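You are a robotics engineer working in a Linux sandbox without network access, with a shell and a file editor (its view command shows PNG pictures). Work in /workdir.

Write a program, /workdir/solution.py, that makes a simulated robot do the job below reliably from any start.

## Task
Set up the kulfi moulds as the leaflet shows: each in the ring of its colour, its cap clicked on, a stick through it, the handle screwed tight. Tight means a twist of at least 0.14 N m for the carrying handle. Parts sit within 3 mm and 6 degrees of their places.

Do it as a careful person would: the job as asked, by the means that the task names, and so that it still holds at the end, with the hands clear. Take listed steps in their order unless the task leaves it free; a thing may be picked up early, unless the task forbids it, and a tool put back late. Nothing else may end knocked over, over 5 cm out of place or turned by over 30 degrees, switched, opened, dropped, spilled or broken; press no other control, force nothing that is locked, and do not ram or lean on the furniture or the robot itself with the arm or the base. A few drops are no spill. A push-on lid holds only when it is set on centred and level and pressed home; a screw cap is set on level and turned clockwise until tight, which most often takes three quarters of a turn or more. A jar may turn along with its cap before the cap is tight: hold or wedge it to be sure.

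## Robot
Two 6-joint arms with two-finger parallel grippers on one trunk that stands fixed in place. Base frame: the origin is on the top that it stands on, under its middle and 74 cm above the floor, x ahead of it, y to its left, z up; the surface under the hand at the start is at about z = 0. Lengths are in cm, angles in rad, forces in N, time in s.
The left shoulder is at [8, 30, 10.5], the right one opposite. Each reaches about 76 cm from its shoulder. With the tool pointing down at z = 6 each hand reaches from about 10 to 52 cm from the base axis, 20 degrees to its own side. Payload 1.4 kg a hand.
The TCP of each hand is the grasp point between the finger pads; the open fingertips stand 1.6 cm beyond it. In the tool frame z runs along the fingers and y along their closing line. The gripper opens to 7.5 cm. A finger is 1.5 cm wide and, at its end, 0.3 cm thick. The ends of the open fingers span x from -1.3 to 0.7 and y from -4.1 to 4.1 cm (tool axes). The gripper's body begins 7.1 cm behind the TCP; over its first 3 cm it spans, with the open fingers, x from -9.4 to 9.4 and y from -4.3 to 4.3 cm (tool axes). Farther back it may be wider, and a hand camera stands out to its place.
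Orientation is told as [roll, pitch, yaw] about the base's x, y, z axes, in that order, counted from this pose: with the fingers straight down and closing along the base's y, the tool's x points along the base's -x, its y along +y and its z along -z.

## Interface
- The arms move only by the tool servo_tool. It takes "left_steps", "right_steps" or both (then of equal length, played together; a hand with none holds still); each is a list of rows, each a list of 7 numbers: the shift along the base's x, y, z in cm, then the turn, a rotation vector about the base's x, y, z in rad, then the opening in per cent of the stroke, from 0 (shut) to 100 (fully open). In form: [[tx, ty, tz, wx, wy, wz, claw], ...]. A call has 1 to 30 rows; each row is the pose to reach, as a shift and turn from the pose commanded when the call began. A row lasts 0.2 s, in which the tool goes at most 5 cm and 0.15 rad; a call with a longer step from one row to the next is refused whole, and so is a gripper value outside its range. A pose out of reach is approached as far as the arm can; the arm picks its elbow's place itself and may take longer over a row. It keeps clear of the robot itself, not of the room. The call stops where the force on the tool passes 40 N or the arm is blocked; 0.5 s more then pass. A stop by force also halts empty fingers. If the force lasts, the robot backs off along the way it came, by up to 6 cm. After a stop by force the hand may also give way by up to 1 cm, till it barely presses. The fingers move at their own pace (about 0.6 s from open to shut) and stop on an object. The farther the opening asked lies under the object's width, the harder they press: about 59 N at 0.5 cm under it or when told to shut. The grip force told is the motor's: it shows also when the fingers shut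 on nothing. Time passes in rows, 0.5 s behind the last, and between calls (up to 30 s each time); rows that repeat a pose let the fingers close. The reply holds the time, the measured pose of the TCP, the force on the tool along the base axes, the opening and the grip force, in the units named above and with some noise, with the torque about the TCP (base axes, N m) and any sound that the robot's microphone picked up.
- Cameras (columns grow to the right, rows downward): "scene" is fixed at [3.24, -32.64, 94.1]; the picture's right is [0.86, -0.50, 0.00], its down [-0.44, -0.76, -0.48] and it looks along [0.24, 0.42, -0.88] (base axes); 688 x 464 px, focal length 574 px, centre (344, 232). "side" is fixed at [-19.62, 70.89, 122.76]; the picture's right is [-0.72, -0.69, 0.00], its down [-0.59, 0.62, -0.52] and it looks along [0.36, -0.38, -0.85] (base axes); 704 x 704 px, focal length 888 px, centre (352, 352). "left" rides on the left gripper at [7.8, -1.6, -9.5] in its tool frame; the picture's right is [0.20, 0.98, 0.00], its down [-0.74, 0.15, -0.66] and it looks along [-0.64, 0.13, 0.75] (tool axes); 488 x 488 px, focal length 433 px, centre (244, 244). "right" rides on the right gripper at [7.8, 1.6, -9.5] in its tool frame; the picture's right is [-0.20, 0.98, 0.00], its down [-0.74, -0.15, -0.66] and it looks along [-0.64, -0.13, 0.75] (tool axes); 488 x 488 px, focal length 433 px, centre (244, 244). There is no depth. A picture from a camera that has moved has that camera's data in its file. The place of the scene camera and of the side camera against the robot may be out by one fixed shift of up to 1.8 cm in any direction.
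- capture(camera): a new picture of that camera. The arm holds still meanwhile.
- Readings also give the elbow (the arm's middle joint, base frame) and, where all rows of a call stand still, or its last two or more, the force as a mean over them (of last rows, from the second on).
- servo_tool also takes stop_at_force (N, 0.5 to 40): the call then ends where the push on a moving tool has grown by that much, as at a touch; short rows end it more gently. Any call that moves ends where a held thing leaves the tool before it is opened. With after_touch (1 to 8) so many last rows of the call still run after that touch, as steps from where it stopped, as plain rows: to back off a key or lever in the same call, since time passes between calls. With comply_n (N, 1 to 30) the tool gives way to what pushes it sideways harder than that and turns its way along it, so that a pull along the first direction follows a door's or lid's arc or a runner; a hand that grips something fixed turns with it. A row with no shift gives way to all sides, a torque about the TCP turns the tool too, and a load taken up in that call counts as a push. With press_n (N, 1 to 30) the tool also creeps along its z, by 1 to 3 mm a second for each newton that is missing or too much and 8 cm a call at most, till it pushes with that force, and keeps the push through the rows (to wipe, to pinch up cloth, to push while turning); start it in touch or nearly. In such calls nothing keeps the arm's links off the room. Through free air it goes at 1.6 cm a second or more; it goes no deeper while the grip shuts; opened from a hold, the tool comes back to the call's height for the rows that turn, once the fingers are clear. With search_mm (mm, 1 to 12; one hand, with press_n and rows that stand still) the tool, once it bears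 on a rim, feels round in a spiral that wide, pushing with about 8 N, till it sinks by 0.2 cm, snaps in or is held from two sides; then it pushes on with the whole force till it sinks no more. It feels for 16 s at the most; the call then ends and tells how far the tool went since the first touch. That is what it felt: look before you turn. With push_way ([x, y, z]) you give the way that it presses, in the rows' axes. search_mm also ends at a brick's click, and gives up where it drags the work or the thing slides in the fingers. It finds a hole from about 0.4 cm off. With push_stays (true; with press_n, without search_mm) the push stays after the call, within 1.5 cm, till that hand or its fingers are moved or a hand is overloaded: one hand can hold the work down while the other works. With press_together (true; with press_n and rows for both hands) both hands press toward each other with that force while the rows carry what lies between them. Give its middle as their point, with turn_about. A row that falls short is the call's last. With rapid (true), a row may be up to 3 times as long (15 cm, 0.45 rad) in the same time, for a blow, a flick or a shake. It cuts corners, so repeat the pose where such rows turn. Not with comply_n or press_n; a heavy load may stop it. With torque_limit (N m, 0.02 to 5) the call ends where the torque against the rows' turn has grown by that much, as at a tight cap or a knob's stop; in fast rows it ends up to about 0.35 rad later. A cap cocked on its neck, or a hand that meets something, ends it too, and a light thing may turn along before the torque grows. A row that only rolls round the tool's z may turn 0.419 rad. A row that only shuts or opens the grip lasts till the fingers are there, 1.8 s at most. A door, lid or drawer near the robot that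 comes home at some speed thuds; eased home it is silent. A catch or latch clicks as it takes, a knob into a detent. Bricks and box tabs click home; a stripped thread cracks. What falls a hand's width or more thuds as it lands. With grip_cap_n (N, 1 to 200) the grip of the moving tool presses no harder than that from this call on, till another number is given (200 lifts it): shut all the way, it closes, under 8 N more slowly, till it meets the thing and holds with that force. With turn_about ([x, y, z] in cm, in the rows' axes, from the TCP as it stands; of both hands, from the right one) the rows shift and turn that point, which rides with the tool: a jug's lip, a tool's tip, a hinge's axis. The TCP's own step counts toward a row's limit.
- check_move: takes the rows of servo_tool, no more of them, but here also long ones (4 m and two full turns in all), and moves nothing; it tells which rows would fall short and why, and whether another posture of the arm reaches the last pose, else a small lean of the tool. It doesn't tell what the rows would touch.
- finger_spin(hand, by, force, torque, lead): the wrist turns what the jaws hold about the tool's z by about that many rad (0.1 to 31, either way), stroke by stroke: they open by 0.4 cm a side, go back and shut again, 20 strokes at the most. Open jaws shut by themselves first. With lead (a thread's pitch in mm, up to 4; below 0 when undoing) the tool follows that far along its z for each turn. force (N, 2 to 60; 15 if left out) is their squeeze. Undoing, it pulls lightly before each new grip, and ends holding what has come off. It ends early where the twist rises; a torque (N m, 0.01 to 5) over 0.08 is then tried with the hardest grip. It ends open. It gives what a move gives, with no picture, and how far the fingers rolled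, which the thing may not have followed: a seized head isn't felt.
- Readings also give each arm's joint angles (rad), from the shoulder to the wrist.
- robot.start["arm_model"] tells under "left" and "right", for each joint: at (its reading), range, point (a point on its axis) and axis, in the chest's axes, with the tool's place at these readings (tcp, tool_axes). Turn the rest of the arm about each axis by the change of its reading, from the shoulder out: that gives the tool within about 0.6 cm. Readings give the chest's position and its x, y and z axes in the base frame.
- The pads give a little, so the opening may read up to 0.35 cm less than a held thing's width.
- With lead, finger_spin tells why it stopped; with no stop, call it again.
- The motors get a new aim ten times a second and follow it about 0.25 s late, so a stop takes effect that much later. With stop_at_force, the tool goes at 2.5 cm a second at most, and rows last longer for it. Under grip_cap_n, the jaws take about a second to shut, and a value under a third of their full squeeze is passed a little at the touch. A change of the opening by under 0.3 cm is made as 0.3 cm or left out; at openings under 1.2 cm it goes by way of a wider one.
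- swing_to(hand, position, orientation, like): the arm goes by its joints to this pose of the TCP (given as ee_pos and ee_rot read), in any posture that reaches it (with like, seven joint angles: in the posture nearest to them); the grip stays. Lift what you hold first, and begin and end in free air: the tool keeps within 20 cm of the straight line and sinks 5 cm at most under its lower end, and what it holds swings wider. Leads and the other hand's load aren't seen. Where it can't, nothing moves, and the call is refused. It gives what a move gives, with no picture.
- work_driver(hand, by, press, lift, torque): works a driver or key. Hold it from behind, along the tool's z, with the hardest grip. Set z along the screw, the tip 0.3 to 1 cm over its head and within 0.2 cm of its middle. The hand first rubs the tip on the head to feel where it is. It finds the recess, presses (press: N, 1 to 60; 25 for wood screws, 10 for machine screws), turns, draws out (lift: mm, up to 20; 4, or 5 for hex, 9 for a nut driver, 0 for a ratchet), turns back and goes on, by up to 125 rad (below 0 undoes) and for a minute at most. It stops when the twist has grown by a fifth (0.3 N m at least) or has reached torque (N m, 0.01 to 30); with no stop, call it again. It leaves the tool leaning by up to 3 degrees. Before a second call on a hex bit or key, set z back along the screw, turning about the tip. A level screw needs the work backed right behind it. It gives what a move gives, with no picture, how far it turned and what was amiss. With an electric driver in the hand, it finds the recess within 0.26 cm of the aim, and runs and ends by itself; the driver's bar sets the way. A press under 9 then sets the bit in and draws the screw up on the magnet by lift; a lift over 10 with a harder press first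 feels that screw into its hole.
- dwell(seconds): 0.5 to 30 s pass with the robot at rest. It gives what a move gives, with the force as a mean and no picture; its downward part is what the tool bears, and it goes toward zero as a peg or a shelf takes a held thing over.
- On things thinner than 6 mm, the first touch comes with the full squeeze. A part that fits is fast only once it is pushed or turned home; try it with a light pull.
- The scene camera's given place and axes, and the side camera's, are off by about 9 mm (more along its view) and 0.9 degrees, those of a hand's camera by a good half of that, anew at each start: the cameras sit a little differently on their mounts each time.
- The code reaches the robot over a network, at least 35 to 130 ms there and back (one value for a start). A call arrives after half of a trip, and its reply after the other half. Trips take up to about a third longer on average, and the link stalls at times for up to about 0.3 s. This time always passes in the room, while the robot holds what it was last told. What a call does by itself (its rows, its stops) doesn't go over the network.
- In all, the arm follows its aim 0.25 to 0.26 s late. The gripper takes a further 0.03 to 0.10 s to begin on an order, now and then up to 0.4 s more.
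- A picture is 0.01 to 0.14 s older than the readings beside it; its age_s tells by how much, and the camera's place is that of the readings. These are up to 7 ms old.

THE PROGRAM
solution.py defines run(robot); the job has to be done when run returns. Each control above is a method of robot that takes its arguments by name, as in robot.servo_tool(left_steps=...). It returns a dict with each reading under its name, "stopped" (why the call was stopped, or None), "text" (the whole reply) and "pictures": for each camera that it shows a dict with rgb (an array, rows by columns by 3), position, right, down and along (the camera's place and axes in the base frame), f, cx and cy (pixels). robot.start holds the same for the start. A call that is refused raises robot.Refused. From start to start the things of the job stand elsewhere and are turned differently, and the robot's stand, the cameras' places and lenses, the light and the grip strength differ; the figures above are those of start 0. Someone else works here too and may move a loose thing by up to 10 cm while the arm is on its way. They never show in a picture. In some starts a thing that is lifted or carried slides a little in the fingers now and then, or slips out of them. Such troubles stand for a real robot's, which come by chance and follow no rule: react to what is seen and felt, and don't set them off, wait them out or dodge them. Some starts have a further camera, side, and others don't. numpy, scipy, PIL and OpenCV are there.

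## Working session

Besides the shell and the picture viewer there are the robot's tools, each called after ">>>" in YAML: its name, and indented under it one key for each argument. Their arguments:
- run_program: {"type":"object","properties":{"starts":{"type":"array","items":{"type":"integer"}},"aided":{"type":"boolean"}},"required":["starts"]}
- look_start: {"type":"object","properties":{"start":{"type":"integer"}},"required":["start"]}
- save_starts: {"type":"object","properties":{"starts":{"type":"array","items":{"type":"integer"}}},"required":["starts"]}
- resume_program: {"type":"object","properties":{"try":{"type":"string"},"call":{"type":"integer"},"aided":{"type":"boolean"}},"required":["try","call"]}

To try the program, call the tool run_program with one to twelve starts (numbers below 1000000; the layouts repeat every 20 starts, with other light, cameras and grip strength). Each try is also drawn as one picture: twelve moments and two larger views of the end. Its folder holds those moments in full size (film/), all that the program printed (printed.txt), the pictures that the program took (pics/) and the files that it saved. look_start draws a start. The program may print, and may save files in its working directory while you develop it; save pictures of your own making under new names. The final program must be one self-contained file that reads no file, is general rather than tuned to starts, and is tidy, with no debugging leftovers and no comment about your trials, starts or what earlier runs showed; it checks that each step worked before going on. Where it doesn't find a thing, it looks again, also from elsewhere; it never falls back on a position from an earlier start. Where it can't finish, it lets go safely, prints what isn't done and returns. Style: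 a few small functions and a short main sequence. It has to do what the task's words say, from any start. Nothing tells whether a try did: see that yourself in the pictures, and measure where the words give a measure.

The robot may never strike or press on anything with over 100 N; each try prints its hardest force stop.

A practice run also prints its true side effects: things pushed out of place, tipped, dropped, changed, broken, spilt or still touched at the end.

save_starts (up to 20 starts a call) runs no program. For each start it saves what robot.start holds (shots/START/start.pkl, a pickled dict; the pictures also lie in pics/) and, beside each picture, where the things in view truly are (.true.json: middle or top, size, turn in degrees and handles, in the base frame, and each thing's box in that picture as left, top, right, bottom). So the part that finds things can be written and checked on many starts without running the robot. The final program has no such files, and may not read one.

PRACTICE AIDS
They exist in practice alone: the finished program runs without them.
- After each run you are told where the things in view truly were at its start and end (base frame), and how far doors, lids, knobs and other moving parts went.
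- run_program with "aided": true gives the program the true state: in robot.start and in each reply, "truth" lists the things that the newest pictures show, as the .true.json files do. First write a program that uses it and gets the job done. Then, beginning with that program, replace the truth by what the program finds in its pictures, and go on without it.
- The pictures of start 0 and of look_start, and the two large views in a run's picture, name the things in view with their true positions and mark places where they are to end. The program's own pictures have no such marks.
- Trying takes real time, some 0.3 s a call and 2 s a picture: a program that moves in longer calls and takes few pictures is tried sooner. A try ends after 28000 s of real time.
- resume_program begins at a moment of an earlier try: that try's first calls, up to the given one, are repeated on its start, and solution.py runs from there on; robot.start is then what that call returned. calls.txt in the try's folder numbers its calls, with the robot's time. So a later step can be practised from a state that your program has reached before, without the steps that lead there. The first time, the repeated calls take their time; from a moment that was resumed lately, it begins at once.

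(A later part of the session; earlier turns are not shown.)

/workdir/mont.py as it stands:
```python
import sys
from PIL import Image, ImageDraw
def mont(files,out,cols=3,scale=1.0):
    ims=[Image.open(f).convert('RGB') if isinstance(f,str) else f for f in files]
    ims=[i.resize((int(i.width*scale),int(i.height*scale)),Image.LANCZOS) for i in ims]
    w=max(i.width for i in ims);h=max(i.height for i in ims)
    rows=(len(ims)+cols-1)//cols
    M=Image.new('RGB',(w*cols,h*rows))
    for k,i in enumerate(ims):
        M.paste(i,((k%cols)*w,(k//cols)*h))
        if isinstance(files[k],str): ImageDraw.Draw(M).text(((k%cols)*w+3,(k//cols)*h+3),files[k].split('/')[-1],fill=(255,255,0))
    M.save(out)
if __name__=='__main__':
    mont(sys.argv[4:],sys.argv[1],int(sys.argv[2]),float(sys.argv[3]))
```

View /workdir/v/m.png

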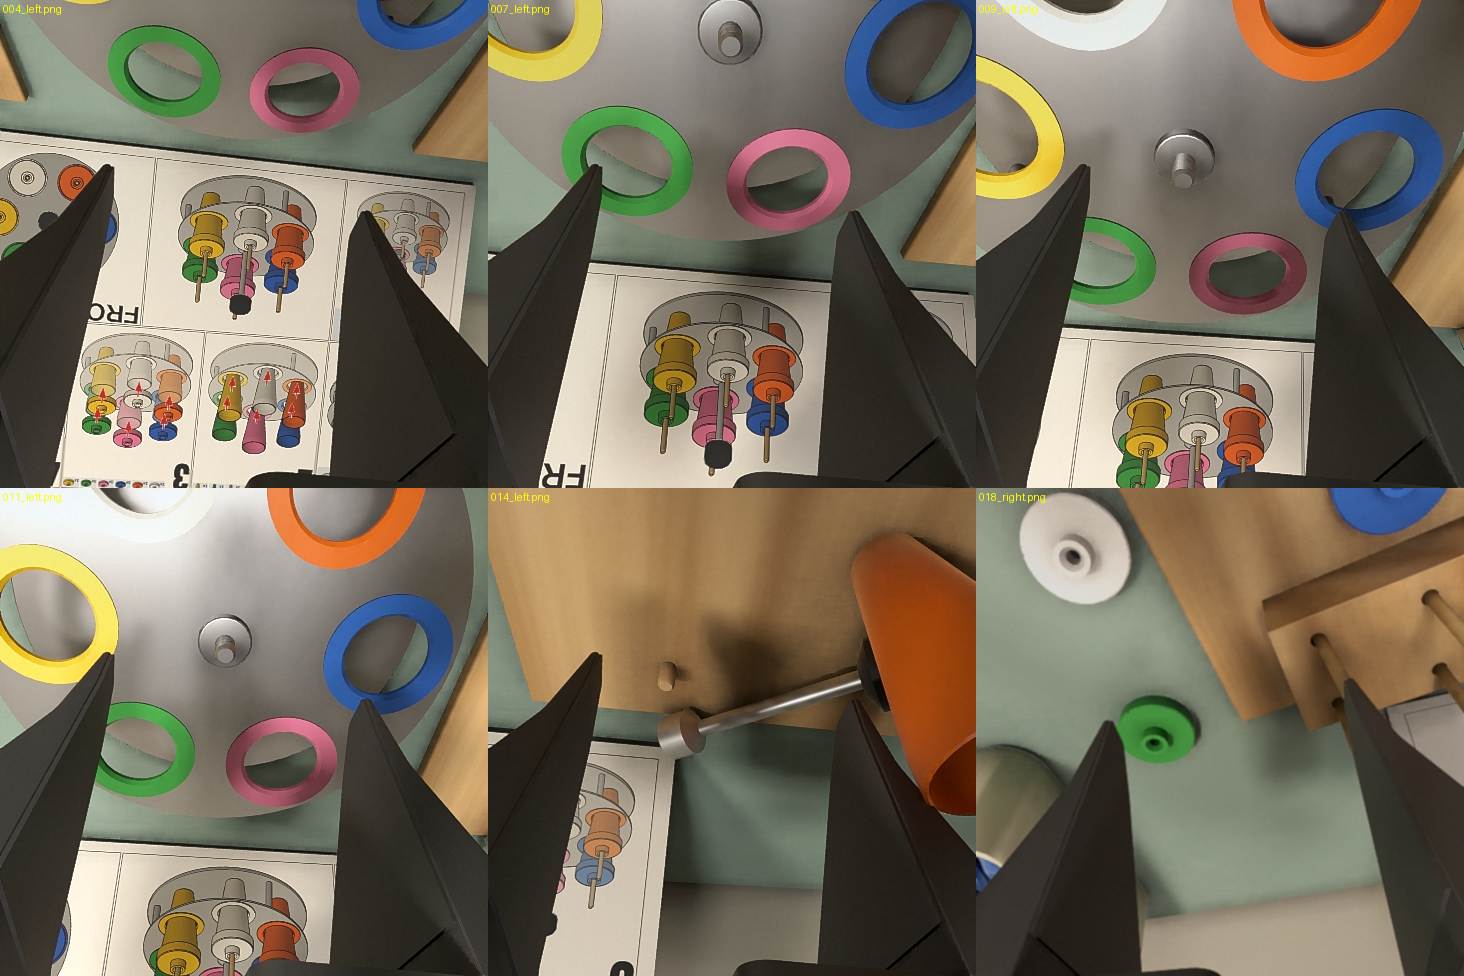

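View /workdir/v/a.png

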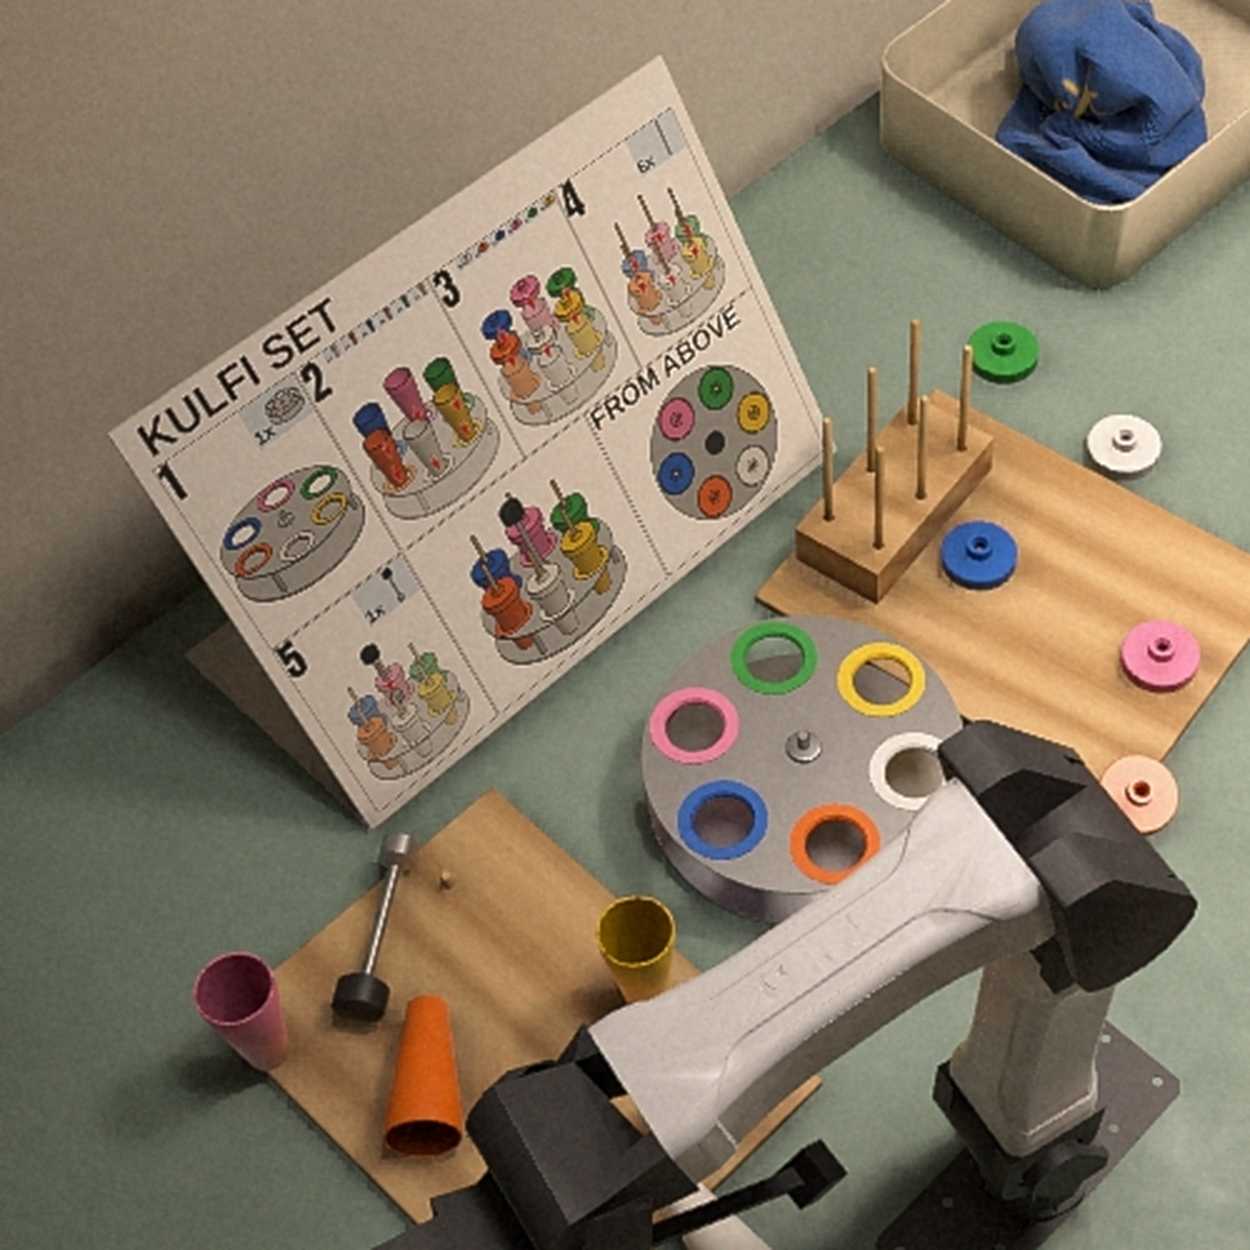

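```bash
cd /workdir; cat > kin0.py <<'E'
import numpy as np,pickle
from scipy.spatial.transform import Rotation as Rot
np.set_printoptions(precision=3,suppress=True,linewidth=160)
R0=np.diag([-1.,1,-1])
def RR(rpy): return Rot.from_euler('xyz',rpy).as_matrix()@R0
def fk(m,q,chest=np.array([0,0,10.5]),pts=False):
    R=np.eye(3);t=np.zeros(3);P=[];A=[]
    for i in range(7):
        a=np.array(m['axis'][i]);p=np.array(m['point'][i])
        P.append(R@p+t+chest);A.append(R@a)
        if not a.any(): continue
        r=Rot.from_rotvec(a/np.linalg.norm(a)*(q[i]-m['at'][i])).as_matrix()
        t=R@(p-r@p)+t;R=R@r
    T=np.array(m['tool_axes']).T
    if pts: return R@np.array(m['tcp'])+t+chest,R@T,np.array(P),np.array(A)
    return R@np.array(m['tcp'])+t+chest,R@T
if __name__=='__main__':
    for s in (0,1,7):
        st=pickle.load(open(f'shots/{s}/start.pkl','rb'))
        for side in ('left','right'):
            m=st['arm_model'][side]
            p,R,P,A=fk(m,[0,0,0,np.pi/2,0,np.pi/2,0],pts=True)
            print(side,p,'\n',R,'\n',np.c_[P,A]) if s==0 else print(p,P[4])
            print(RR(st[side+'_ee_rot'])-np.array(m['tool_axes']).T) if s==1 else 0
    m=pickle.load(open(f'shots/0/start.pkl','rb'))['arm_model']['left']
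    p,R=fk(m,[-0.799, 0.049, 0.0, 1.977, 0.997, 1.454, -0.784]);print(p,Rot.from_matrix(R@R0).as_euler('xyz'),'[24.5, 50.66, 7.0] [0.002, -0.166, 0.009]')
E
python3 kin0.py
```

```text
left [56.522 30.003 38.506] 
 [[ 0. -0.  1.]
 [ 0.  1.  0.]
 [-1.  0.  0.]] 
 [[ 6.    30.     6.41   0.     0.    -1.   ]
 [ 8.    29.998 10.5   -0.     1.     0.   ]
 [ 8.    29.998 10.5    0.     0.     0.   ]
 [ 7.995 29.998 36.903 -0.     1.     0.   ]
 [32.495 30.002 42.902 -0.     1.    -0.   ]
 [39.895 29.996 46.857 -0.    -0.     1.   ]
 [43.425 30.001 42.903 -1.    -0.    -0.   ]]
right [ 56.53  -30.008  38.499] 
 [[-0.  0.  1.]
 [-0.  1. -0.]
 [-1. -0. -0.]] 
 [[  6.    -30.      6.41    0.      0.      1.   ]
 [  8.    -29.996  10.5     0.      1.      0.   ]
 [  8.    -29.996  10.5     0.      0.      0.   ]
 [  8.003 -29.997  36.905   0.      1.      0.   ]
 [ 32.502 -29.999  42.906   0.      1.      0.   ]
 [ 39.899 -30.     46.856  -0.     -0.     -1.   ]
 [ 43.434 -30.004  42.902   1.     -0.     -0.   ]]
[56.531 30.002 38.51 ] [32.495 29.998 42.908]
[[-0.  0. -0.]
 [ 0.  0. -0.]
 [ 0. -0.  0.]]
[ 56.533 -30.005  38.497] [ 32.499 -29.994  42.904]
[[ 0.  0.  0.]
 [ 0.  0. -0.]
 [-0. -0. -0.]]
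[56.526 30.002 38.5  ] [32.495 29.999 42.903]
[ 56.527 -30.008  38.488] [ 32.503 -29.999  42.9  ]
[24.504 50.663  7.014] [ 0.002 -0.166  0.008] [24.5, 50.66, 7.0] [0.002, -0.166, 0.009]
```

```bash
cd /workdir; mkdir -p dev; cat > dev/base0.py <<'E'
import numpy as np, pickle, time, os, cv2
from scipy.spatial.transform import Rotation as Rot
np.set_printoptions(precision=3,suppress=True,linewidth=160)
DOWN=np.diag([-1.,1,-1])
def RR(rpy): return Rot.from_euler('xyz',rpy).as_matrix()@DOWN
def Rz(a): return Rot.from_rotvec([0,0,a]).as_matrix()
def Ry(a): return Rot.from_rotvec([0,a,0]).as_matrix()
def ori(head,tilt): return Rz(head)@Ry(-tilt)@DOWN
BASE={'left':np.array([6.,30,10.5]),'right':np.array([6.,-30,10.5])}
LO=np.array([-2.58,-1.53,0.035,-1.535,-1.535,-2.059]);HI=np.array([2.58,2.059,3.054,1.535,1.535,2.059])
def ik(side,p,R):
    """own convention: azimuth, shoulder, elbow, wrist pitch, wrist yaw, roll"""
    x,z=R[:,0],R[:,2]
    w=p-16.63*z-4.4*x-BASE[side]
    az=np.arctan2(w[1],w[0]);e=np.array([np.cos(az),np.sin(az),0]);n=np.array([-e[1],e[0],0])
    pit=np.arctan2(-z[2],z@e);yaw=np.arcsin(z@n)
    r=np.hypot(w[0],w[1])-2-7.4*np.cos(pit);h=w[2]+7.4*np.sin(pit)
    d=np.hypot(r,h);a,b=26.4,np.hypot(24.5,6)
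    c=(a*a+d*d-b*b)/(2*a*d)
    if abs(c)>1: return None
    q2=np.arctan2(r,h)-np.arccos(c)
    fore=np.arctan2(-(h-a*np.cos(q2)),r-a*np.sin(q2))+np.arctan2(6,24.5)
    up=np.sin(pit)*e+np.cos(pit)*np.array([0,0,1.])
    roll=np.arctan2(np.cross(-up,x)@z,-up@x)
    return np.array([az,q2,fore-q2+np.pi/2,pit-fore,yaw,roll])
def margin(side,p,R):
    q=ik(side,np.array(p,float),R)
    return -9 if q is None else min((q-LO).min(),(HI-q).min())
LOG=[]
class Arm:
    def __init__(s,robot,side):
        s.r=robot;s.side=side;s.g=100;s.note(robot.start)
    def note(s,o):
        s.o=o;s.p=np.array(o[s.side+'_ee_pos']);s.R=RR(o[s.side+'_ee_rot']);s.q=o[s.side+'_joint angles']
        s.F=np.array(o[s.side+'_force']);s.T=np.array(o[s.side+'_wrist_torque']);s.w=o[s.side+'_grip_width']
    def rows(s,rows,tag='',**k):
        t=time.time()
        o=s.r.servo_tool(**{s.side+'_steps':[[float(v) for v in r] for r in rows]},**k);s.note(o)
        extra=[l for l in o['text'].split('\n') if not l.startswith(('left_','right_','chest','time_s','left joints','right joints'))]
        print(f"{o['time_s']:.1f} {s.side} {tag} p",s.p,'F',s.F,'T',s.T,'w',s.w,o[s.side+'_finger_force'],o['stopped'] or '',extra or '',f'({time.time()-t:.1f}s)')
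        return o
    def go(s,p=None,R=None,g=None,step=3,hold=1,**k):
        p=s.p if p is None else np.array(p,float);R=s.R if R is None else R;g=s.g if g is None else g;s.g=g
        d=p-s.p;w=Rot.from_matrix(R@s.R.T).as_rotvec()
        n=int(max(1,np.ceil(np.linalg.norm(d)/step),np.ceil(np.linalg.norm(w)/.14)))
        m=min(margin(s.side,s.p+d*t,Rot.from_rotvec(w*t).as_matrix()@s.R) for t in np.linspace(0,1,n+1)[1:])
        if m<0.0: print('!!! unreachable',p,m);return None
        rows=[[*(d*(i+1)/n),*(w*(i+1)/n),g] for i in range(n)]
        o=s.rows(rows+[rows[-1]]*hold,**k)
        print('      err',s.p-p,np.degrees(Rot.from_matrix(s.R@R.T).as_rotvec()))
        return o
    def shift(s,d,n=1,hold=0,g=None,**k):
        s.g=s.g if g is None else g
        rows=[[*(np.array(d)*(i+1)/n),0,0,0,s.g] for i in range(n)]
        return s.rows(rows+[rows[-1]]*hold,tag=f'shift{d}',**k)
    def snap(s,cam=None,tag=''):
        t=time.time();cam=cam or s.side
        o=s.r.capture(camera=cam)
        LOG.append(dict(cam=cam,tag=tag,pic=o['pictures'][cam],read={k:v for k,v in s.o.items() if k not in('pictures','truth')},truth=o.get('truth')))
        print('   snap',len(LOG)-1,cam,tag,f'({time.time()-t:.1f}s)')
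        return o['pictures'][cam]
def save(): pickle.dump(LOG,open('log.pkl','wb'))
E
cat > /tmp/a.py <<'E'
import sys;sys.path.insert(0,'dev')
from base0 import *
from kin0 import fk
st=pickle.load(open('shots/0/start.pkl','rb'))
for side in('left','right'):
    q=[.3,.2,0,1.2,.9,1.2,.5]
    p,R=fk(st['arm_model'][side],q);print(q,ik(side,p,R))
# max z table
print('tilt\\r',*[f'{r:5d}' for r in range(10,75,5)])
for tilt in (-45,-30,-15,0,10,20,30,40,50,60,75,90):
    row=[]
    for r in range(10,75,5):
        zs=[z for z in np.arange(0,50,.25) if margin('left',[6+r,30,z],ori(0,np.radians(tilt)))>0.02]
        row.append(f'{zs[0]:2.0f}-{zs[-1]:2.0f}' if zs else '     ')
    print(f'{tilt:6d}',*row)
E
python3 /tmp/a.py
```

```text
[0.3, 0.2, 0, 1.2, 0.9, 1.2, 0.5] [-0.3    0.2    1.2    0.9   -0.371 -0.5  ]
[0.3, 0.2, 0, 1.2, 0.9, 1.2, 0.5] [0.3   0.2   1.2   0.9   0.371 0.5  ]
tilt\r    10    15    20    25    30    35    40    45    50    55    60    65    70
   -45  0- 8  0- 6  0- 2                                                            
   -30  0-10  0- 9  0- 8  0- 5  0- 0                                                
   -15  0-12  0-13  0-12  0-12  0- 9  0- 5                                          
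     0  0-14  0-16  0-17  0-17  0-16  0-14  0-11  0- 4                              
    10  0-16  0-19  0-21  0-21  0-21  0-20  0-17  0-12  0- 4                        
    20  0-18  0-22  0-24  0-25  0-26  0-24  0-22  0-19  0-14  0- 3                  
    30  0-22  0-26  0-28  0-30  0-30  0-30  0-28  0-25  0-20  0-13  0- 1            
    40  3-26  0-30  0-33  0-34  0-35  0-34  0-33  0-30  0-26  0-20  0-13            
    50 10-31  2-35  0-38  0-40  0-40  0-40  0-38  0-35  0-32  0-27  0-21  0-12      
    60       11-41  4-43  3-44  0-45  0-44  0-42  0-40  0-37  0-33  0-28  0-21  0-10
    75       20-49 14-50  9-50  7-50  0-50  0-49  0-47  0-44  0-41  0-37  0-31  0-24
    90             23-50 15-50 14-50  8-50  8-50  6-50  2-50  0-49  0-45  0-40  0-33
```

```bash
cd /workdir; cat > dev/e1.py <<'E'
def run(robot):
    print(os.getcwd(),os.cpu_count())
    L=Arm(robot,'left');R=Arm(robot,'right');d=np.radians
    L.go([38,29,20],ori(0,d(20)));R.go([36,-29,22],ori(0,d(20)))
    for g in (100,60,30,8,0):
        L.go(g=g,hold=4);L.snap(tag=f'g{g}')
    L.go(g=100,hold=3)
    for p,h,t in [((26,23,16.5),-15,0),((30,21,14),-15,0),((30,21,11),-15,0),((30,21,14),-15,0),((32,26,14),-60,0),((32,28,14),-90,0),((32,17,14),30,0),((33,15,14),70,0),((26,23,20),-15,20),((28,22,13),-15,20),((28,22,13),-15,35),((32,27,14),-70,25),((32,16,14),40,25),((26,23,16.5),-15,0)]:
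        L.go(p,ori(d(h),d(t)),hold=2);L.snap(tag=f'{h},{t}')
    print('small steps')
    L.go([30,21,14]);
    for dd in ([.1,0,0],)*4+([-.1,0,0],)*4+([0,.1,0],)*4+([0,-.1,0],)*4+([0,0,.1],)*4+([0,0,-.1],)*4:
        L.shift(dd)
    L.go([26,30,20],ori(0,d(20)))
    L.go([18,48,22],ori(d(55),d(25)))
    L.snap('scene');L.snap('side')
    R.go([26,-14,24],ori(d(40),d(25)))
    for g in (100,60,30,8,0):
        R.go(g=g,hold=4);R.snap(tag=f'g{g}')
    R.go(g=100,hold=3)
    for p,h,t in [((26,4,18),60,20),((27,8,13),60,20),((29,13,14),60,35),((29,13,12),60,45),((27,10,14),40,35),((27,8,18),60,35)]:
        R.go(p,ori(d(h),d(t)),hold=2);R.snap(tag=f'{h},{t}')
    R.go([24,-8,16],ori(d(30),0));R.snap()
    R.go([31,-5,15],ori(0,d(10)));R.snap()
    R.go([22,-5,15],ori(0,d(0)));R.snap()
    R.go([21,-4,6],ori(d(40),d(0)));R.snap()
    R.go([21,-4,15],ori(d(40),d(0)))
    R.go([26,-10,20],ori(d(0),d(20)))
    L.go([27,26,20],ori(d(-20),d(20)))
    L.go([28,18,18],ori(d(-80),d(20)),g=30)
    R.go([28,-3,18],ori(d(90),d(45)));R.snap();L.snap();L.snap('side');L.snap('scene')
    save()
E
cat dev/base0.py dev/e1.py > solution.py
```

```text
(no output)
```

>>> run_program:
  starts: [0]

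```text
start 0: the program ran to its end; ended at 110 s after 111 calls; force stops 0; side effects: none; picture: runs/003_start0/film.png
truly, at the start (base frame, cm): kulfi stand middle [33.0, 21.0, 3.3], turned -90.0 degrees; yellow kulfi mould middle [29.4, 38.2, 5.3], turned -112.0 degrees; bamboo stick middle [40.7, 1.5, 7.7], turned 90.0 degrees; green kulfi mould middle [13.4, 55.9, 1.7], turned -94.0 degrees; bamboo stick middle [40.7, -3.5, 7.7], turned 90.0 degrees; pink kulfi mould middle [42.9, 55.9, 5.3], turned -45.0 degrees; bamboo stick middle [40.7, -8.5, 7.7], turned 90.0 degrees; blue kulfi mould middle [21.4, 40.7, 5.3], turned 90.0 degrees; bamboo stick middle [44.7, 1.5, 7.7], turned 90.0 degrees; orange kulfi mould middle [37.6, 48.6, 5.3], turned 76.0 degrees; bamboo stick middle [44.7, -3.5, 7.7], turned 90.0 degrees; white kulfi mould middle [21.0, 47.2, 5.3], turned -135.0 degrees; bamboo stick middle [44.7, -8.5, 7.7], turned 90.0 degrees; yellow mould cap middle [7.6, -13.7, 1.0], turned 6.0 degrees; green mould cap middle [47.5, -15.4, 1.4], turned -58.0 degrees; pink mould cap middle [21.7, -3.5, 1.9], turned 90.0 degrees
truly, at the end (base frame, cm): kulfi stand middle [33.0, 21.0, 3.3], turned -90.0 degrees; yellow kulfi mould middle [29.4, 38.2, 5.3], turned -112.0 degrees; bamboo stick middle [40.7, 1.5, 7.7], turned 90.0 degrees; green kulfi mould middle [13.4, 55.9, 1.7], turned -94.0 degrees; pink kulfi mould middle [42.9, 55.9, 5.3], turned -45.0 degrees; bamboo stick middle [40.7, -8.5, 7.7], turned 90.0 degrees; blue kulfi mould middle [21.4, 40.7, 5.3], turned 90.0 degrees; bamboo stick middle [44.7, 1.5, 7.7], turned 90.0 degrees; orange kulfi mould middle [37.6, 48.6, 5.3], turned 76.0 degrees; bamboo stick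 middle [44.7, -3.5, 7.7], turned 90.0 degrees; white kulfi mould middle [21.0, 47.2, 5.3], turned -135.0 degrees; bamboo stick middle [44.7, -8.5, 7.7], turned 90.0 degrees; yellow mould cap middle [7.6, -13.7, 1.0], turned 6.0 degrees; green mould cap middle [47.5, -15.4, 1.4], turned -58.0 degrees; pink mould cap middle [21.7, -3.5, 1.9], turned 90.0 degrees; blue mould cap middle [35.9, -3.6, 1.9], turned 84.0 degrees
 -0.08] w 7.51 0.0   (4.4s)
      err [-0.24 -0.71  0.18] [ 0.388 -0.351 -0.567]
   snap 26 right 60,20 (0.8s)
84.9 right  p [27.08  7.86 13.34] F [-1.8 -3.3 -1. ] T [-0.04  0.02  0.01] w 7.51 0.1   (2.8s)
      err [ 0.08 -0.14  0.34] [-0.232 -0.055  1.133]
   snap 27 right 60,20 (1.2s)
86.3 right  p [29.03 13.65 13.08] F [2.3 2.9 1.2] T [-0.06  0.04  0.04] w 7.51 0.0   (2.6s)
      err [ 0.03  0.65 -0.92] [-0.478  0.763  0.625]
   snap 28 right 60,35 (0.8s)
87.7 right  p [29.02 13.2  11.62] F [ 1.5  3.1 -0.5] T [-0.04  0.04  0.05] w 7.51 0.1   (2.3s)
      err [ 0.02  0.2  -0.38] [-0.209  0.027 -0.15 ]
   snap 29 right 60,45 (0.8s)
89.3 right  p [27.    9.96 14.27] F [-0.2 -1.6 -3.1] T [ 0.04 -0.03  0.03] w 7.51 0.1   (2.5s)
      err [ 0.   -0.04  0.27] [ 0.196 -0.594  0.228]
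   snap 30 right 40,35 (0.8s)
91.0 right  p [27.18  8.14 17.62] F [-0.6  0.  -0.3] T [ 0.02 -0.03 -0.05] w 7.51 0.0   (2.8s)
      err [ 0.18  0.14 -0.38] [-0.068  0.095 -1.64 ]
   snap 31 right 60,35 (1.3s)
93.0 right  p [24.53 -7.85 16.99] F [2.  2.  1.5] T [-0.01 -0.03  0.02] w 7.51 0.1   (3.2s)
      err [0.53 0.15 0.99] [ 0.477 -1.25   1.51 ]
   snap 32 right  (0.8s)
94.8 right  p [29.71 -5.49 15.39] F [-3.2 -1.9 -2.4] T [0.02 0.07 0.02] w 7.51 0.0   (3.1s)
      err [-1.29 -0.49  0.39] [0.9   1.122 0.551]
   snap 33 right  (0.8s)
96.2 right  p [23.21 -4.41 14.51] F [2.7 2.  0.4] T [-0.01 -0.05  0.03] w 7.51 0.3   (2.6s)
      err [ 1.21  0.59 -0.49] [-0.813 -1.484 -0.813]
   snap 34 right  (1.2s)
98.2 right  p [20.85 -4.29  6.86] F [-0.1  0.2  1.7] T [ 0.   -0.04 -0.05] w 7.51 0.0   (3.8s)
      err [-0.15 -0.29  0.86] [ 0.343 -0.238 -1.382]
   snap 35 right  (0.8s)
99.6 right  p [20.85 -4.12 14.68] F [-0.9 -2.8 -0.6] T [ 0.   -0.04 -0.01] w 7.51 0.0   (2.4s)
      err [-0.15 -0.12 -0.32] [0.102 0.235 0.164]
101.6 right  p [25.6  -9.67 19.5 ] F [0.4 1.2 1.2] T [0.01 0.03 0.01] w 7.51 0.1   (3.5s)
      err [-0.4   0.33 -0.5 ] [-0.304  1.89   1.912]
104.3 left  p [26.81 26.46 19.85] F [-0.9  1.2 -2.3] T [0.   0.02 0.01] w 7.48 0.1   (5.3s)
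      err [-0.19  0.46 -0.15] [-0.354  0.13   0.783]
106.7 left  p [28.86 18.15 18.19] F [-2.1  1.6 -1.9] T [ 0.03 -0.06  0.01] w 2.26 0.1   (4.1s)
      err [0.86 0.15 0.19] [-1.003 -0.559  0.27 ]
109.8 right  p [27.88 -3.54 18.06] F [-3.2 -0.6 -0.7] T [-0.06 -0.04 -0.04] w 7.51 0.2   (5.5s)
      err [-0.12 -0.54  0.06] [ 0.23   0.925 -2.034]
   snap 36 right  (1.2s)
   snap 37 left  (1.0s)
   snap 38 side  (1.1s)
   snap 39 scene  (0.9s)
```

```bash
cd /workdir; ls runs/* -d; ls runs/003*; cut -c1-200 runs/003*/printed.txt
```

```text
runs/002_start0
runs/003_start0
calls.txt
film
film.png
log.pkl
pics
printed.txt
solution.py
/workdir/runs/003_start0 2
1.4 left  p [37.68 29.19 20.19] F [2.3 0.6 3. ] T [ 0.01  0.04 -0.03] w 7.51 0.1   (2.4s)
      err [-0.32  0.19  0.19] [-0.593  0.577 -0.327]
3.0 right  p [ 35.96 -28.79  22.02] F [ 1.5 -0.2  1.7] T [0.01 0.02 0.04] w 7.51 0.0   (2.5s)
      err [-0.04  0.21  0.02] [0.484 0.578 0.518]
4.5 left  p [37.7  29.18 20.18] F [2.2 0.8 1.4] T [-0.02  0.04 -0.02] w 7.51 0.1   (2.3s)
      err [ 0.02 -0.01 -0.01] [ 0.054 -0.057  0.019]
   snap 0 left g100 (0.9s)
6.3 left  p [37.7  29.18 20.16] F [1.8 0.9 2.1] T [ 0.    0.06 -0.04] w 4.49 0.0   (2.5s)
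      err [ 0.    0.   -0.02] [-0.054  0.115  0.096]
   snap 1 left g60 (1.4s)
8.1 left  p [37.69 29.17 20.15] F [1.  0.1 2. ] T [-0.04  0.01 -0.03] w 2.29 0.1   (1.8s)
      err [-0.01 -0.01 -0.01] [-0.    -0.    -0.115]
   snap 2 left g30 (0.8s)
9.9 left  p [37.69 29.17 20.14] F [0.5 0.6 1.3] T [-0.05  0.06  0.  ] w 0.61 0.2   (2.3s)
      err [ 0.    0.   -0.01] [0.    0.    0.115]
   snap 3 left g8 (0.7s)
11.8 left  p [37.68 29.16 20.14] F [-0.6  0.2  0.7] T [-0.05  0.03 -0.02] w 0.0 45.2   (2.8s)
      err [-0.01 -0.01  0.  ] [-0.    -0.    -0.115]
   snap 4 left g0 (0.9s)
13.6 left  p [37.71 29.17 20.04] F [0.1 0.2 0.7] T [0.02 0.06 0.  ] w 7.48 0.1   (2.3s)
      err [ 0.03  0.01 -0.1 ] [ 0.108 -0.     0.038]
15.5 left  p [26.86 22.76 16.38] F [ 2.1 -0.5  1.1] T [-0.01 -0.03 -0.02] w 7.48 0.2   (2.8s)
      err [ 0.86 -0.24 -0.12] [ 0.367 -1.05  -0.465]
   snap 5 left -15,0 (0.8s)
16.9 left  p [28.85 21.62 13.91] F [-2.1  0.7 -0.4] T [ 0.04  0.02 -0.01] w 7.48 0.1   (2.2s)
      err [-1.15  0.62 -0.09] [0.86  1.018 0.498]
   snap 6 left -15,0 (1.7s)
18.5 left  p [30.65 20.83 11.54] F [-0.1  0.5  1.1] T [ 0.   -0.02  0.01] w 7.48 0.0   (2.6s)
      err [ 0.65 -0.17  0.54] [-0.301 -1.58   0.277]
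   snap 7 left -15,0 (0.7s)
19.7 left  p [29.99 20.91 13.57] F [-1.4  1.1 -1.3] T [ 0.05 -0.05  0.  ] w 7.48 0.1   (1.9s)
      err [-0.01 -0.09 -0.43] [-0.248  0.184  0.333]
   snap 8 left -15,0 (0.7s)
21.9 left  p [32.23 25.34 13.67] F [ 1.4 -0.3  0. ] T [-0.04 -0.03  0.03] w 7.48 0.0   (3.9s)
      err [ 0.23 -0.66 -0.33] [ 0.195  1.038 -0.098]
   snap 9 left -60,0 (1.1s)
23.7 left  p [32.02 28.17 14.45] F [ 1.4 -0.8  1.5] T [-0.03  0.04  0.04] w 7.48 0.0   (3.1s)
      err [0.02 0.17 0.45] [-0.229 -0.63  -0.01 ]
   snap 10 left -90,0 (1.2s)
27.9 left  p [31.85 17.39 14.13] F [0.8 0.  0.8] T [0.02 0.05 0.02] w 7.48 0.0   (6.8s)
      err [-0.15  0.39  0.13] [-0.448 -0.255 -0.779]
   snap 11 left 30,0 (1.2s)
30.1 left  p [33.01 14.79 13.63] F [ 2.4 -1.   1.3] T [-0.01  0.02 -0.02] w 7.48 0.1   (3.6s)
      err [ 0.01 -0.21 -0.37] [0.044 0.959 0.07 ]
   snap 12 left 70,0 (0.8s)
33.4 left  p [26.01 23.06 20.33] F [-0.5 -1.4  1.4] T [0.01 0.05 0.03] w 7.48 0.0   (5.7s)
      err [0.01 0.06 0.33] [-0.349  0.155  0.482]
   snap 13 left -15,20 (1.2s)
35.0 left  p [27.73 22.03 13.27] F [0.5 0.2 1.6] T [-0.01  0.02  0.02] w 7.48 0.0   (2.6s)
      err [-0.27  0.03  0.27] [-0.482 -0.341 -0.322]
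   snap 14 left -15,20 (0.8s)
36.4 left  p [27.91 21.94 12.77] F [ 1.4 -0.1  1.6] T [ 0.02  0.05 -0.01] w 7.48 0.1   (2.3s)
      err [-0.09 -0.06 -0.23] [ 0.072  0.804 -0.51 ]
   snap 15 left -15,35 (1.0s)
38.8 left  p [32.09 27.   13.43] F [-2.5 -0.6 -2.3] T [ 0.06 -0.05  0.03] w 7.48 0.1   (3.7s)
      err [ 0.09  0.   -0.57] [ 0.198 -0.315  0.784]
   snap 16 left -70,25 (1.6s)
42.6 left  p [31.83 16.08 14.27] F [-1.3  2.2 -0.9] T [-0.03  0.02 -0.02] w 7.48 0.0   (5.6s)
      err [-0.17  0.08  0.27] [-0.372 -0.284 -0.798]
   snap 17 left 40,25 (0.9s)
45.2 left  p [26.17 22.99 16.18] F [ 0.1 -1.  -1.3] T [ 0.01 -0.04 -0.01] w 7.48 0.1   (4.4s)
      err [ 0.17 -0.01 -0.32] [ 0.916 -0.123  0.389]
   snap 18 left -15,0 (1.2s)
small steps
46.4 left  p [29.52 21.63 14.55] F [-2.1  1.5 -1.6] T [0.05 0.05 0.02] w 7.48 0.1   (1.9s)
      err [-0.48  0.63  0.55] [ 0.073  0.277 -0.172]
47.1 left shift[0.1, 0, 0] p [29.57 21.54 14.55] F [-3.3  0.4 -2.7] T [ 0.03  0.01 -0.04] w 7.48 0.0   (1.5s)
47.9 left shift[0.1, 0, 0] p [29.74 21.47 14.57] F [-2.2  0.9 -1.4] T [0.05 0.04 0.04] w 7.48 0.0   (1.3s)
48.6 left shift[0.1, 0, 0] p [29.85 21.43 14.59] F [-2.2  0.5 -0.9] T [ 0.01  0.01 -0.03] w 7.48 0.1   (1.1s)
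49.4 left shift[0.1, 0, 0] p [29.89 21.42 14.59] F [-2.8  1.5 -1. ] T [ 0.03  0.03 -0.02] w 7.48 0.0   (1.3s)
50.1 left shift[-0.1, 0, 0] p [29.9  21.43 14.59] F [-2.9  1.  -0.7] T [0.05 0.   0.01] w 7.48 0.0   (1.3s)
50.9 left shift[-0.1, 0, 0] p [29.9  21.4  14.59] F [-1.8  0.5 -0.8] T [ 0.02  0.02 -0.04] w 7.48 0.0   (1.4s)
51.7 left shift[-0.1, 0, 0] p [29.96 21.37 14.54] F [-0.1  0.3  0.7] T [ 0.05  0.02 -0.05] w 7.48 0.0   (1.8s)
52.4 left shift[-0.1, 0, 0] p [29.97 21.35 14.54] F [-0.5  0.6  0.8] T [ 0.03  0.   -0.01] w 7.48 0.0   (1.4s)
53.2 left shift[0, 0.1, 0] p [29.99 21.37 14.54] F [ 0.9 -0.5  0.7] T [0.04 0.04 0.03] w 7.48 0.0   (1.2s)
53.9 left shift[0, 0.1, 0] p [30.   21.4  14.53] F [-0.2  0.2 -0.7] T [0.08 0.03 0.03] w 7.48 0.0   (1.3s)
54.7 left shift[0, 0.1, 0] p [30.02 21.44 14.54] F [ 0.5 -0.7  0.8] T [0.01 0.05 0.  ] w 7.48 0.1   (1.2s)
55.4 left shift[0, 0.1, 0] p [30.02 21.46 14.54] F [-0.7  0.3 -0.3] T [-0.02  0.    0.01] w 7.48 0.0   (1.1s)
56.2 left shift[0, -0.1, 0] p [30.02 21.46 14.54] F [-0.7 -0.3  0.5] T [ 0.09 -0.01  0.01] w 7.48 0.0   (1.2s)
57.0 left shift[0, -0.1, 0] p [29.99 21.38 14.55] F [ 0.8  0.2 -0.2] T [0.01 0.03 0.  ] w 7.48 0.0   (1.6s)
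57.7 left shift[0, -0.1, 0] p [29.99 21.37 14.55] F [ 0.2  0.8 -0.2] T [ 0.04 -0.02 -0.01] w 7.48 0.0   (1.1s)
58.5 left shift[0, -0.1, 0] p [29.99 21.35 14.55] F [-0.5  1.6 -1.1] T [ 0.09  0.04 -0.03] w 7.48 0.0   (1.0s)
59.2 left shift[0, 0, 0.1] p [29.98 21.35 14.55] F [-0.7  1.4  0.6] T [ 0.02 -0.01  0.01] w 7.48 0.0   (1.1s)
60.0 left shift[0, 0, 0.1] p [29.98 21.35 14.56] F [-0.6  0.8 -0.8] T [ 0.04  0.   -0.02] w 7.48 0.0   (1.0s)
60.7 left shift[0, 0, 0.1] p [29.93 21.28 14.56] F [-1.1  1.4 -1.7] T [ 0.01 -0.04 -0.01] w 7.48 0.0   (1.1s)
61.5 left shift[0, 0, 0.1] p [29.96 21.27 14.6 ] F [-0.8  1.5 -2.3] T [ 0.03 -0.01  0.  ] w 7.48 0.0   (1.3s)
62.2 left shift[0, 0, -0.1] p [29.98 21.26 14.6 ] F [ 0.   0.7 -0.2] T [ 0.04 -0.03 -0.02] w 7.48 0.0   (1.5s)
63.0 left shift[0, 0, -0.1] p [29.99 21.25 14.59] F [-0.3  0.5  0.9] T [ 0.    0.01 -0.02] w 7.48 0.1   (1.1s)
63.8 left shift[0, 0, -0.1] p [29.99 21.25 14.59] F [0.4 0.  0.2] T [ 0.   -0.04  0.  ] w 7.48 0.1   (1.0s)
64.5 left shift[0, 0, -0.1] p [29.99 21.24 14.59] F [-0.9  0.7 -0.4] T [ 0.06  0.03 -0.01] w 7.48 0.0   (0.9s)
66.1 left  p [25.93 29.73 20.03] F [ 0.2 -1.   2.1] T [0.05 0.03 0.02] w 7.48 0.0   (2.0s)
      err [-0.07 -0.27  0.03] [ 0.055 -0.168  0.65 ]
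68.3 left  p [17.65 47.6  21.51] F [ 0.2 -1.7 -2.4] T [-0.03  0.02  0.06] w 7.48 0.1   (3.8s)
      err [-0.35 -0.4  -0.49] [-1.234  0.868 -0.283]
   snap 19 scene  (1.1s)
   snap 20 side  (1.1s)
70.3 right  p [ 26.07 -14.25  23.74] F [0.2 0.5 0.9] T [-0.04  0.07 -0.04] w 7.51 0.0   (3.5s)
      err [ 0.07 -0.25 -0.26] [-0.505  0.203 -1.044]
71.9 right  p [ 26.05 -14.23  23.73] F [1.7 1.  1.1] T [-0.02  0.05  0.  ] w 7.51 0.1   (2.6s)
      err [-0.02  0.02 -0.01] [-0.036  0.044  0.115]
   snap 21 right g100 (0.6s)
73.7 right  p [ 26.05 -14.25  23.74] F [1.2 0.6 2. ] T [-0.02  0.03 -0.04] w 4.49 0.0   (2.7s)
      err [ 0.   -0.02  0.01] [ 0.072 -0.089 -0.   ]
   snap 22 right g60 (0.8s)
75.5 right  p [ 26.06 -14.24  23.74] F [1.7 0.8 1.1] T [-0.04  0.02 -0.02] w 2.29 0.1   (2.2s)
      err [0.01 0.01 0.  ] [0. 0. 0.]
   snap 23 right g30 (0.6s)
77.3 right  p [ 26.05 -14.25  23.74] F [1.9 0.  2.1] T [ 0.    0.04 -0.04] w 0.61 0.0   (2.3s)
      err [-0.01 -0.01  0.  ] [0. 0. 0.]
   snap 24 right g8 (0.6s)
79.1 right  p [ 26.06 -14.23  23.74] F [1.  0.5 1.2] T [ 0.    0.04 -0.01] w 0.0 45.2   (2.6s)
      err [0.01 0.02 0.  ] [0. 0. 0.]
   snap 25 right g0 (1.2s)
81.0 right  p [ 26.06 -14.23  23.75] F [0.8 0.8 1. ] T [-0.01  0.03 -0.02] w 7.51 0.1   (2.9s)
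      err [0.   0.   0.01] [ 0.072 -0.089  0.   ]
83.3 right  p [25.76  3.29 18.18] F [-2.5 -3.1 -1.8] T [ 0.01  0.02 -0.08] w 7.51 0.0   (4.4s)
      err [-0.24 -0.71  0.18] [ 0.388 -0.351 -0.567]
   snap 26 right 60,20 (0.8s)
84.9 right  p [27.08  7.86 13.34] F [-1.8 -3.3 -1. ] T [-0.04  0.02  0.01] w 7.51 0.1   (2.8s)
      err [ 0.08 -0.14  0.34] [-0.232 -0.055  1.133]
   snap 27 right 60,20 (1.2s)
86.3 right  p [29.03 13.65 13.08] F [2.3 2.9 1.2] T [-0.06  0.04  0.04] w 7.51 0.0   (2.6s)
      err [ 0.03  0.65 -0.92] [-0.478  0.763  0.625]
   snap 28 right 60,35 (0.8s)
87.7 right  p [29.02 13.2  11.62] F [ 1.5  3.1 -0.5] T [-0.04  0.04  0.05] w 7.51 0.1   (2.3s)
      err [ 0.02  0.2  -0.38] [-0.209  0.027 -0.15 ]
   snap 29 right 60,45 (0.8s)
89.3 right  p [27.    9.96 14.27] F [-0.2 -1.6 -3.1] T [ 0.04 -0.03  0.03] w 7.51 0.1   (2.5s)
      err [ 0.   -0.04  0.27] [ 0.196 -0.594  0.228]
   snap 30 right 40,35 (0.8s)
91.0 right  p [27.18  8.14 17.62] F [-0.6  0.  -0.3] T [ 0.02 -0.03 -0.05] w 7.51 0.0   (2.8s)
      err [ 0.18  0.14 -0.38] [-0.068  0.095 -1.64 ]
   snap 31 right 60,35 (1.3s)
93.0 right  p [24.53 -7.85 16.99] F [2.  2.  1.5] T [-0.01 -0.03  0.02] w 7.51 0.1   (3.2s)
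      err [0.53 0.15 0.99] [ 0.477 -1.25   1.51 ]
   snap 32 right  (0.8s)
94.8 right  p [29.71 -5.49 15.39] F [-3.2 -1.9 -2.4] T [0.02 0.07 0.02] w 7.51 0.0   (3.1s)
      err [-1.29 -0.49  0.39] [0.9   1.122 0.551]
   snap 33 right  (0.8s)
96.2 right  p [23.21 -4.41 14.51] F [2.7 2.  0.4] T [-0.01 -0.05  0.03] w 7.51 0.3   (2.6s)
      err [ 1.21  0.59 -0.49] [-0.813 -1.484 -0.813]
   snap 34 right  (1.2s)
98.2 right  p [20.85 -4.29  6.86] F [-0.1  0.2  1.7] T [ 0.   -0.04 -0.05] w 7.51 0.0   (3.8s)
      err [-0.15 -0.29  0.86] [ 0.343 -0.238 -1.382]
   snap 35 right  (0.8s)
99.6 right  p [20.85 -4.12 14.68] F [-0.9 -2.8 -0.6] T [ 0.   -0.04 -0.01] w 7.51 0.0   (2.4s)
      err [-0.15 -0.12 -0.32] [0.102 0.235 0.164]
101.6 right  p [25.6  -9.67 19.5 ] F [0.4 1.2 1.2] T [0.01 0.03 0.01] w 7.51 0.1   (3.5s)
      err [-0.4   0.33 -0.5 ] [-0.304  1.89   1.912]
104.3 left  p [26.81 26.46 19.85] F [-0.9  1.2 -2.3] T [0.   0.02 0.01] w 7.48 0.1   (5.3s)
      err [-0.19  0.46 -0.15] [-0.354  0.13   0.783]
106.7 left  p [28.86 18.15 18.19] F [-2.1  1.6 -1.9] T [ 0.03 -0.06  0.01] w 2.26 0.1   (4.1s)
      err [0.86 0.15 0.19] [-1.003 -0.559  0.27 ]
109.8 right  p [27.88 -3.54 18.06] F [-3.2 -0.6 -0.7] T [-0.06 -0.04 -0.04] w 7.51 0.2   (5.5s)
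      err [-0.12 -0.54  0.06] [ 0.23   0.925 -2.034]
   snap 36 right  (1.2s)
   snap 37 left  (1.0s)
   snap 38 side  (1.1s)
   snap 39 scene  (0.9s)
```

```bash
cd /workdir; cat > /tmp/a.py <<'E'
import pickle
from mont import *
L=pickle.load(open('runs/003_start0/log.pkl','rb'))
mont([Image.fromarray(L[i]['pic']['rgb']) for i in (0,2,4,5,7,13,27,29,33,35,36,37)],'v/m.png',4,.8)
E
PYTHONPATH=. python3 /tmp/a.py
```

```text
(no output)
```

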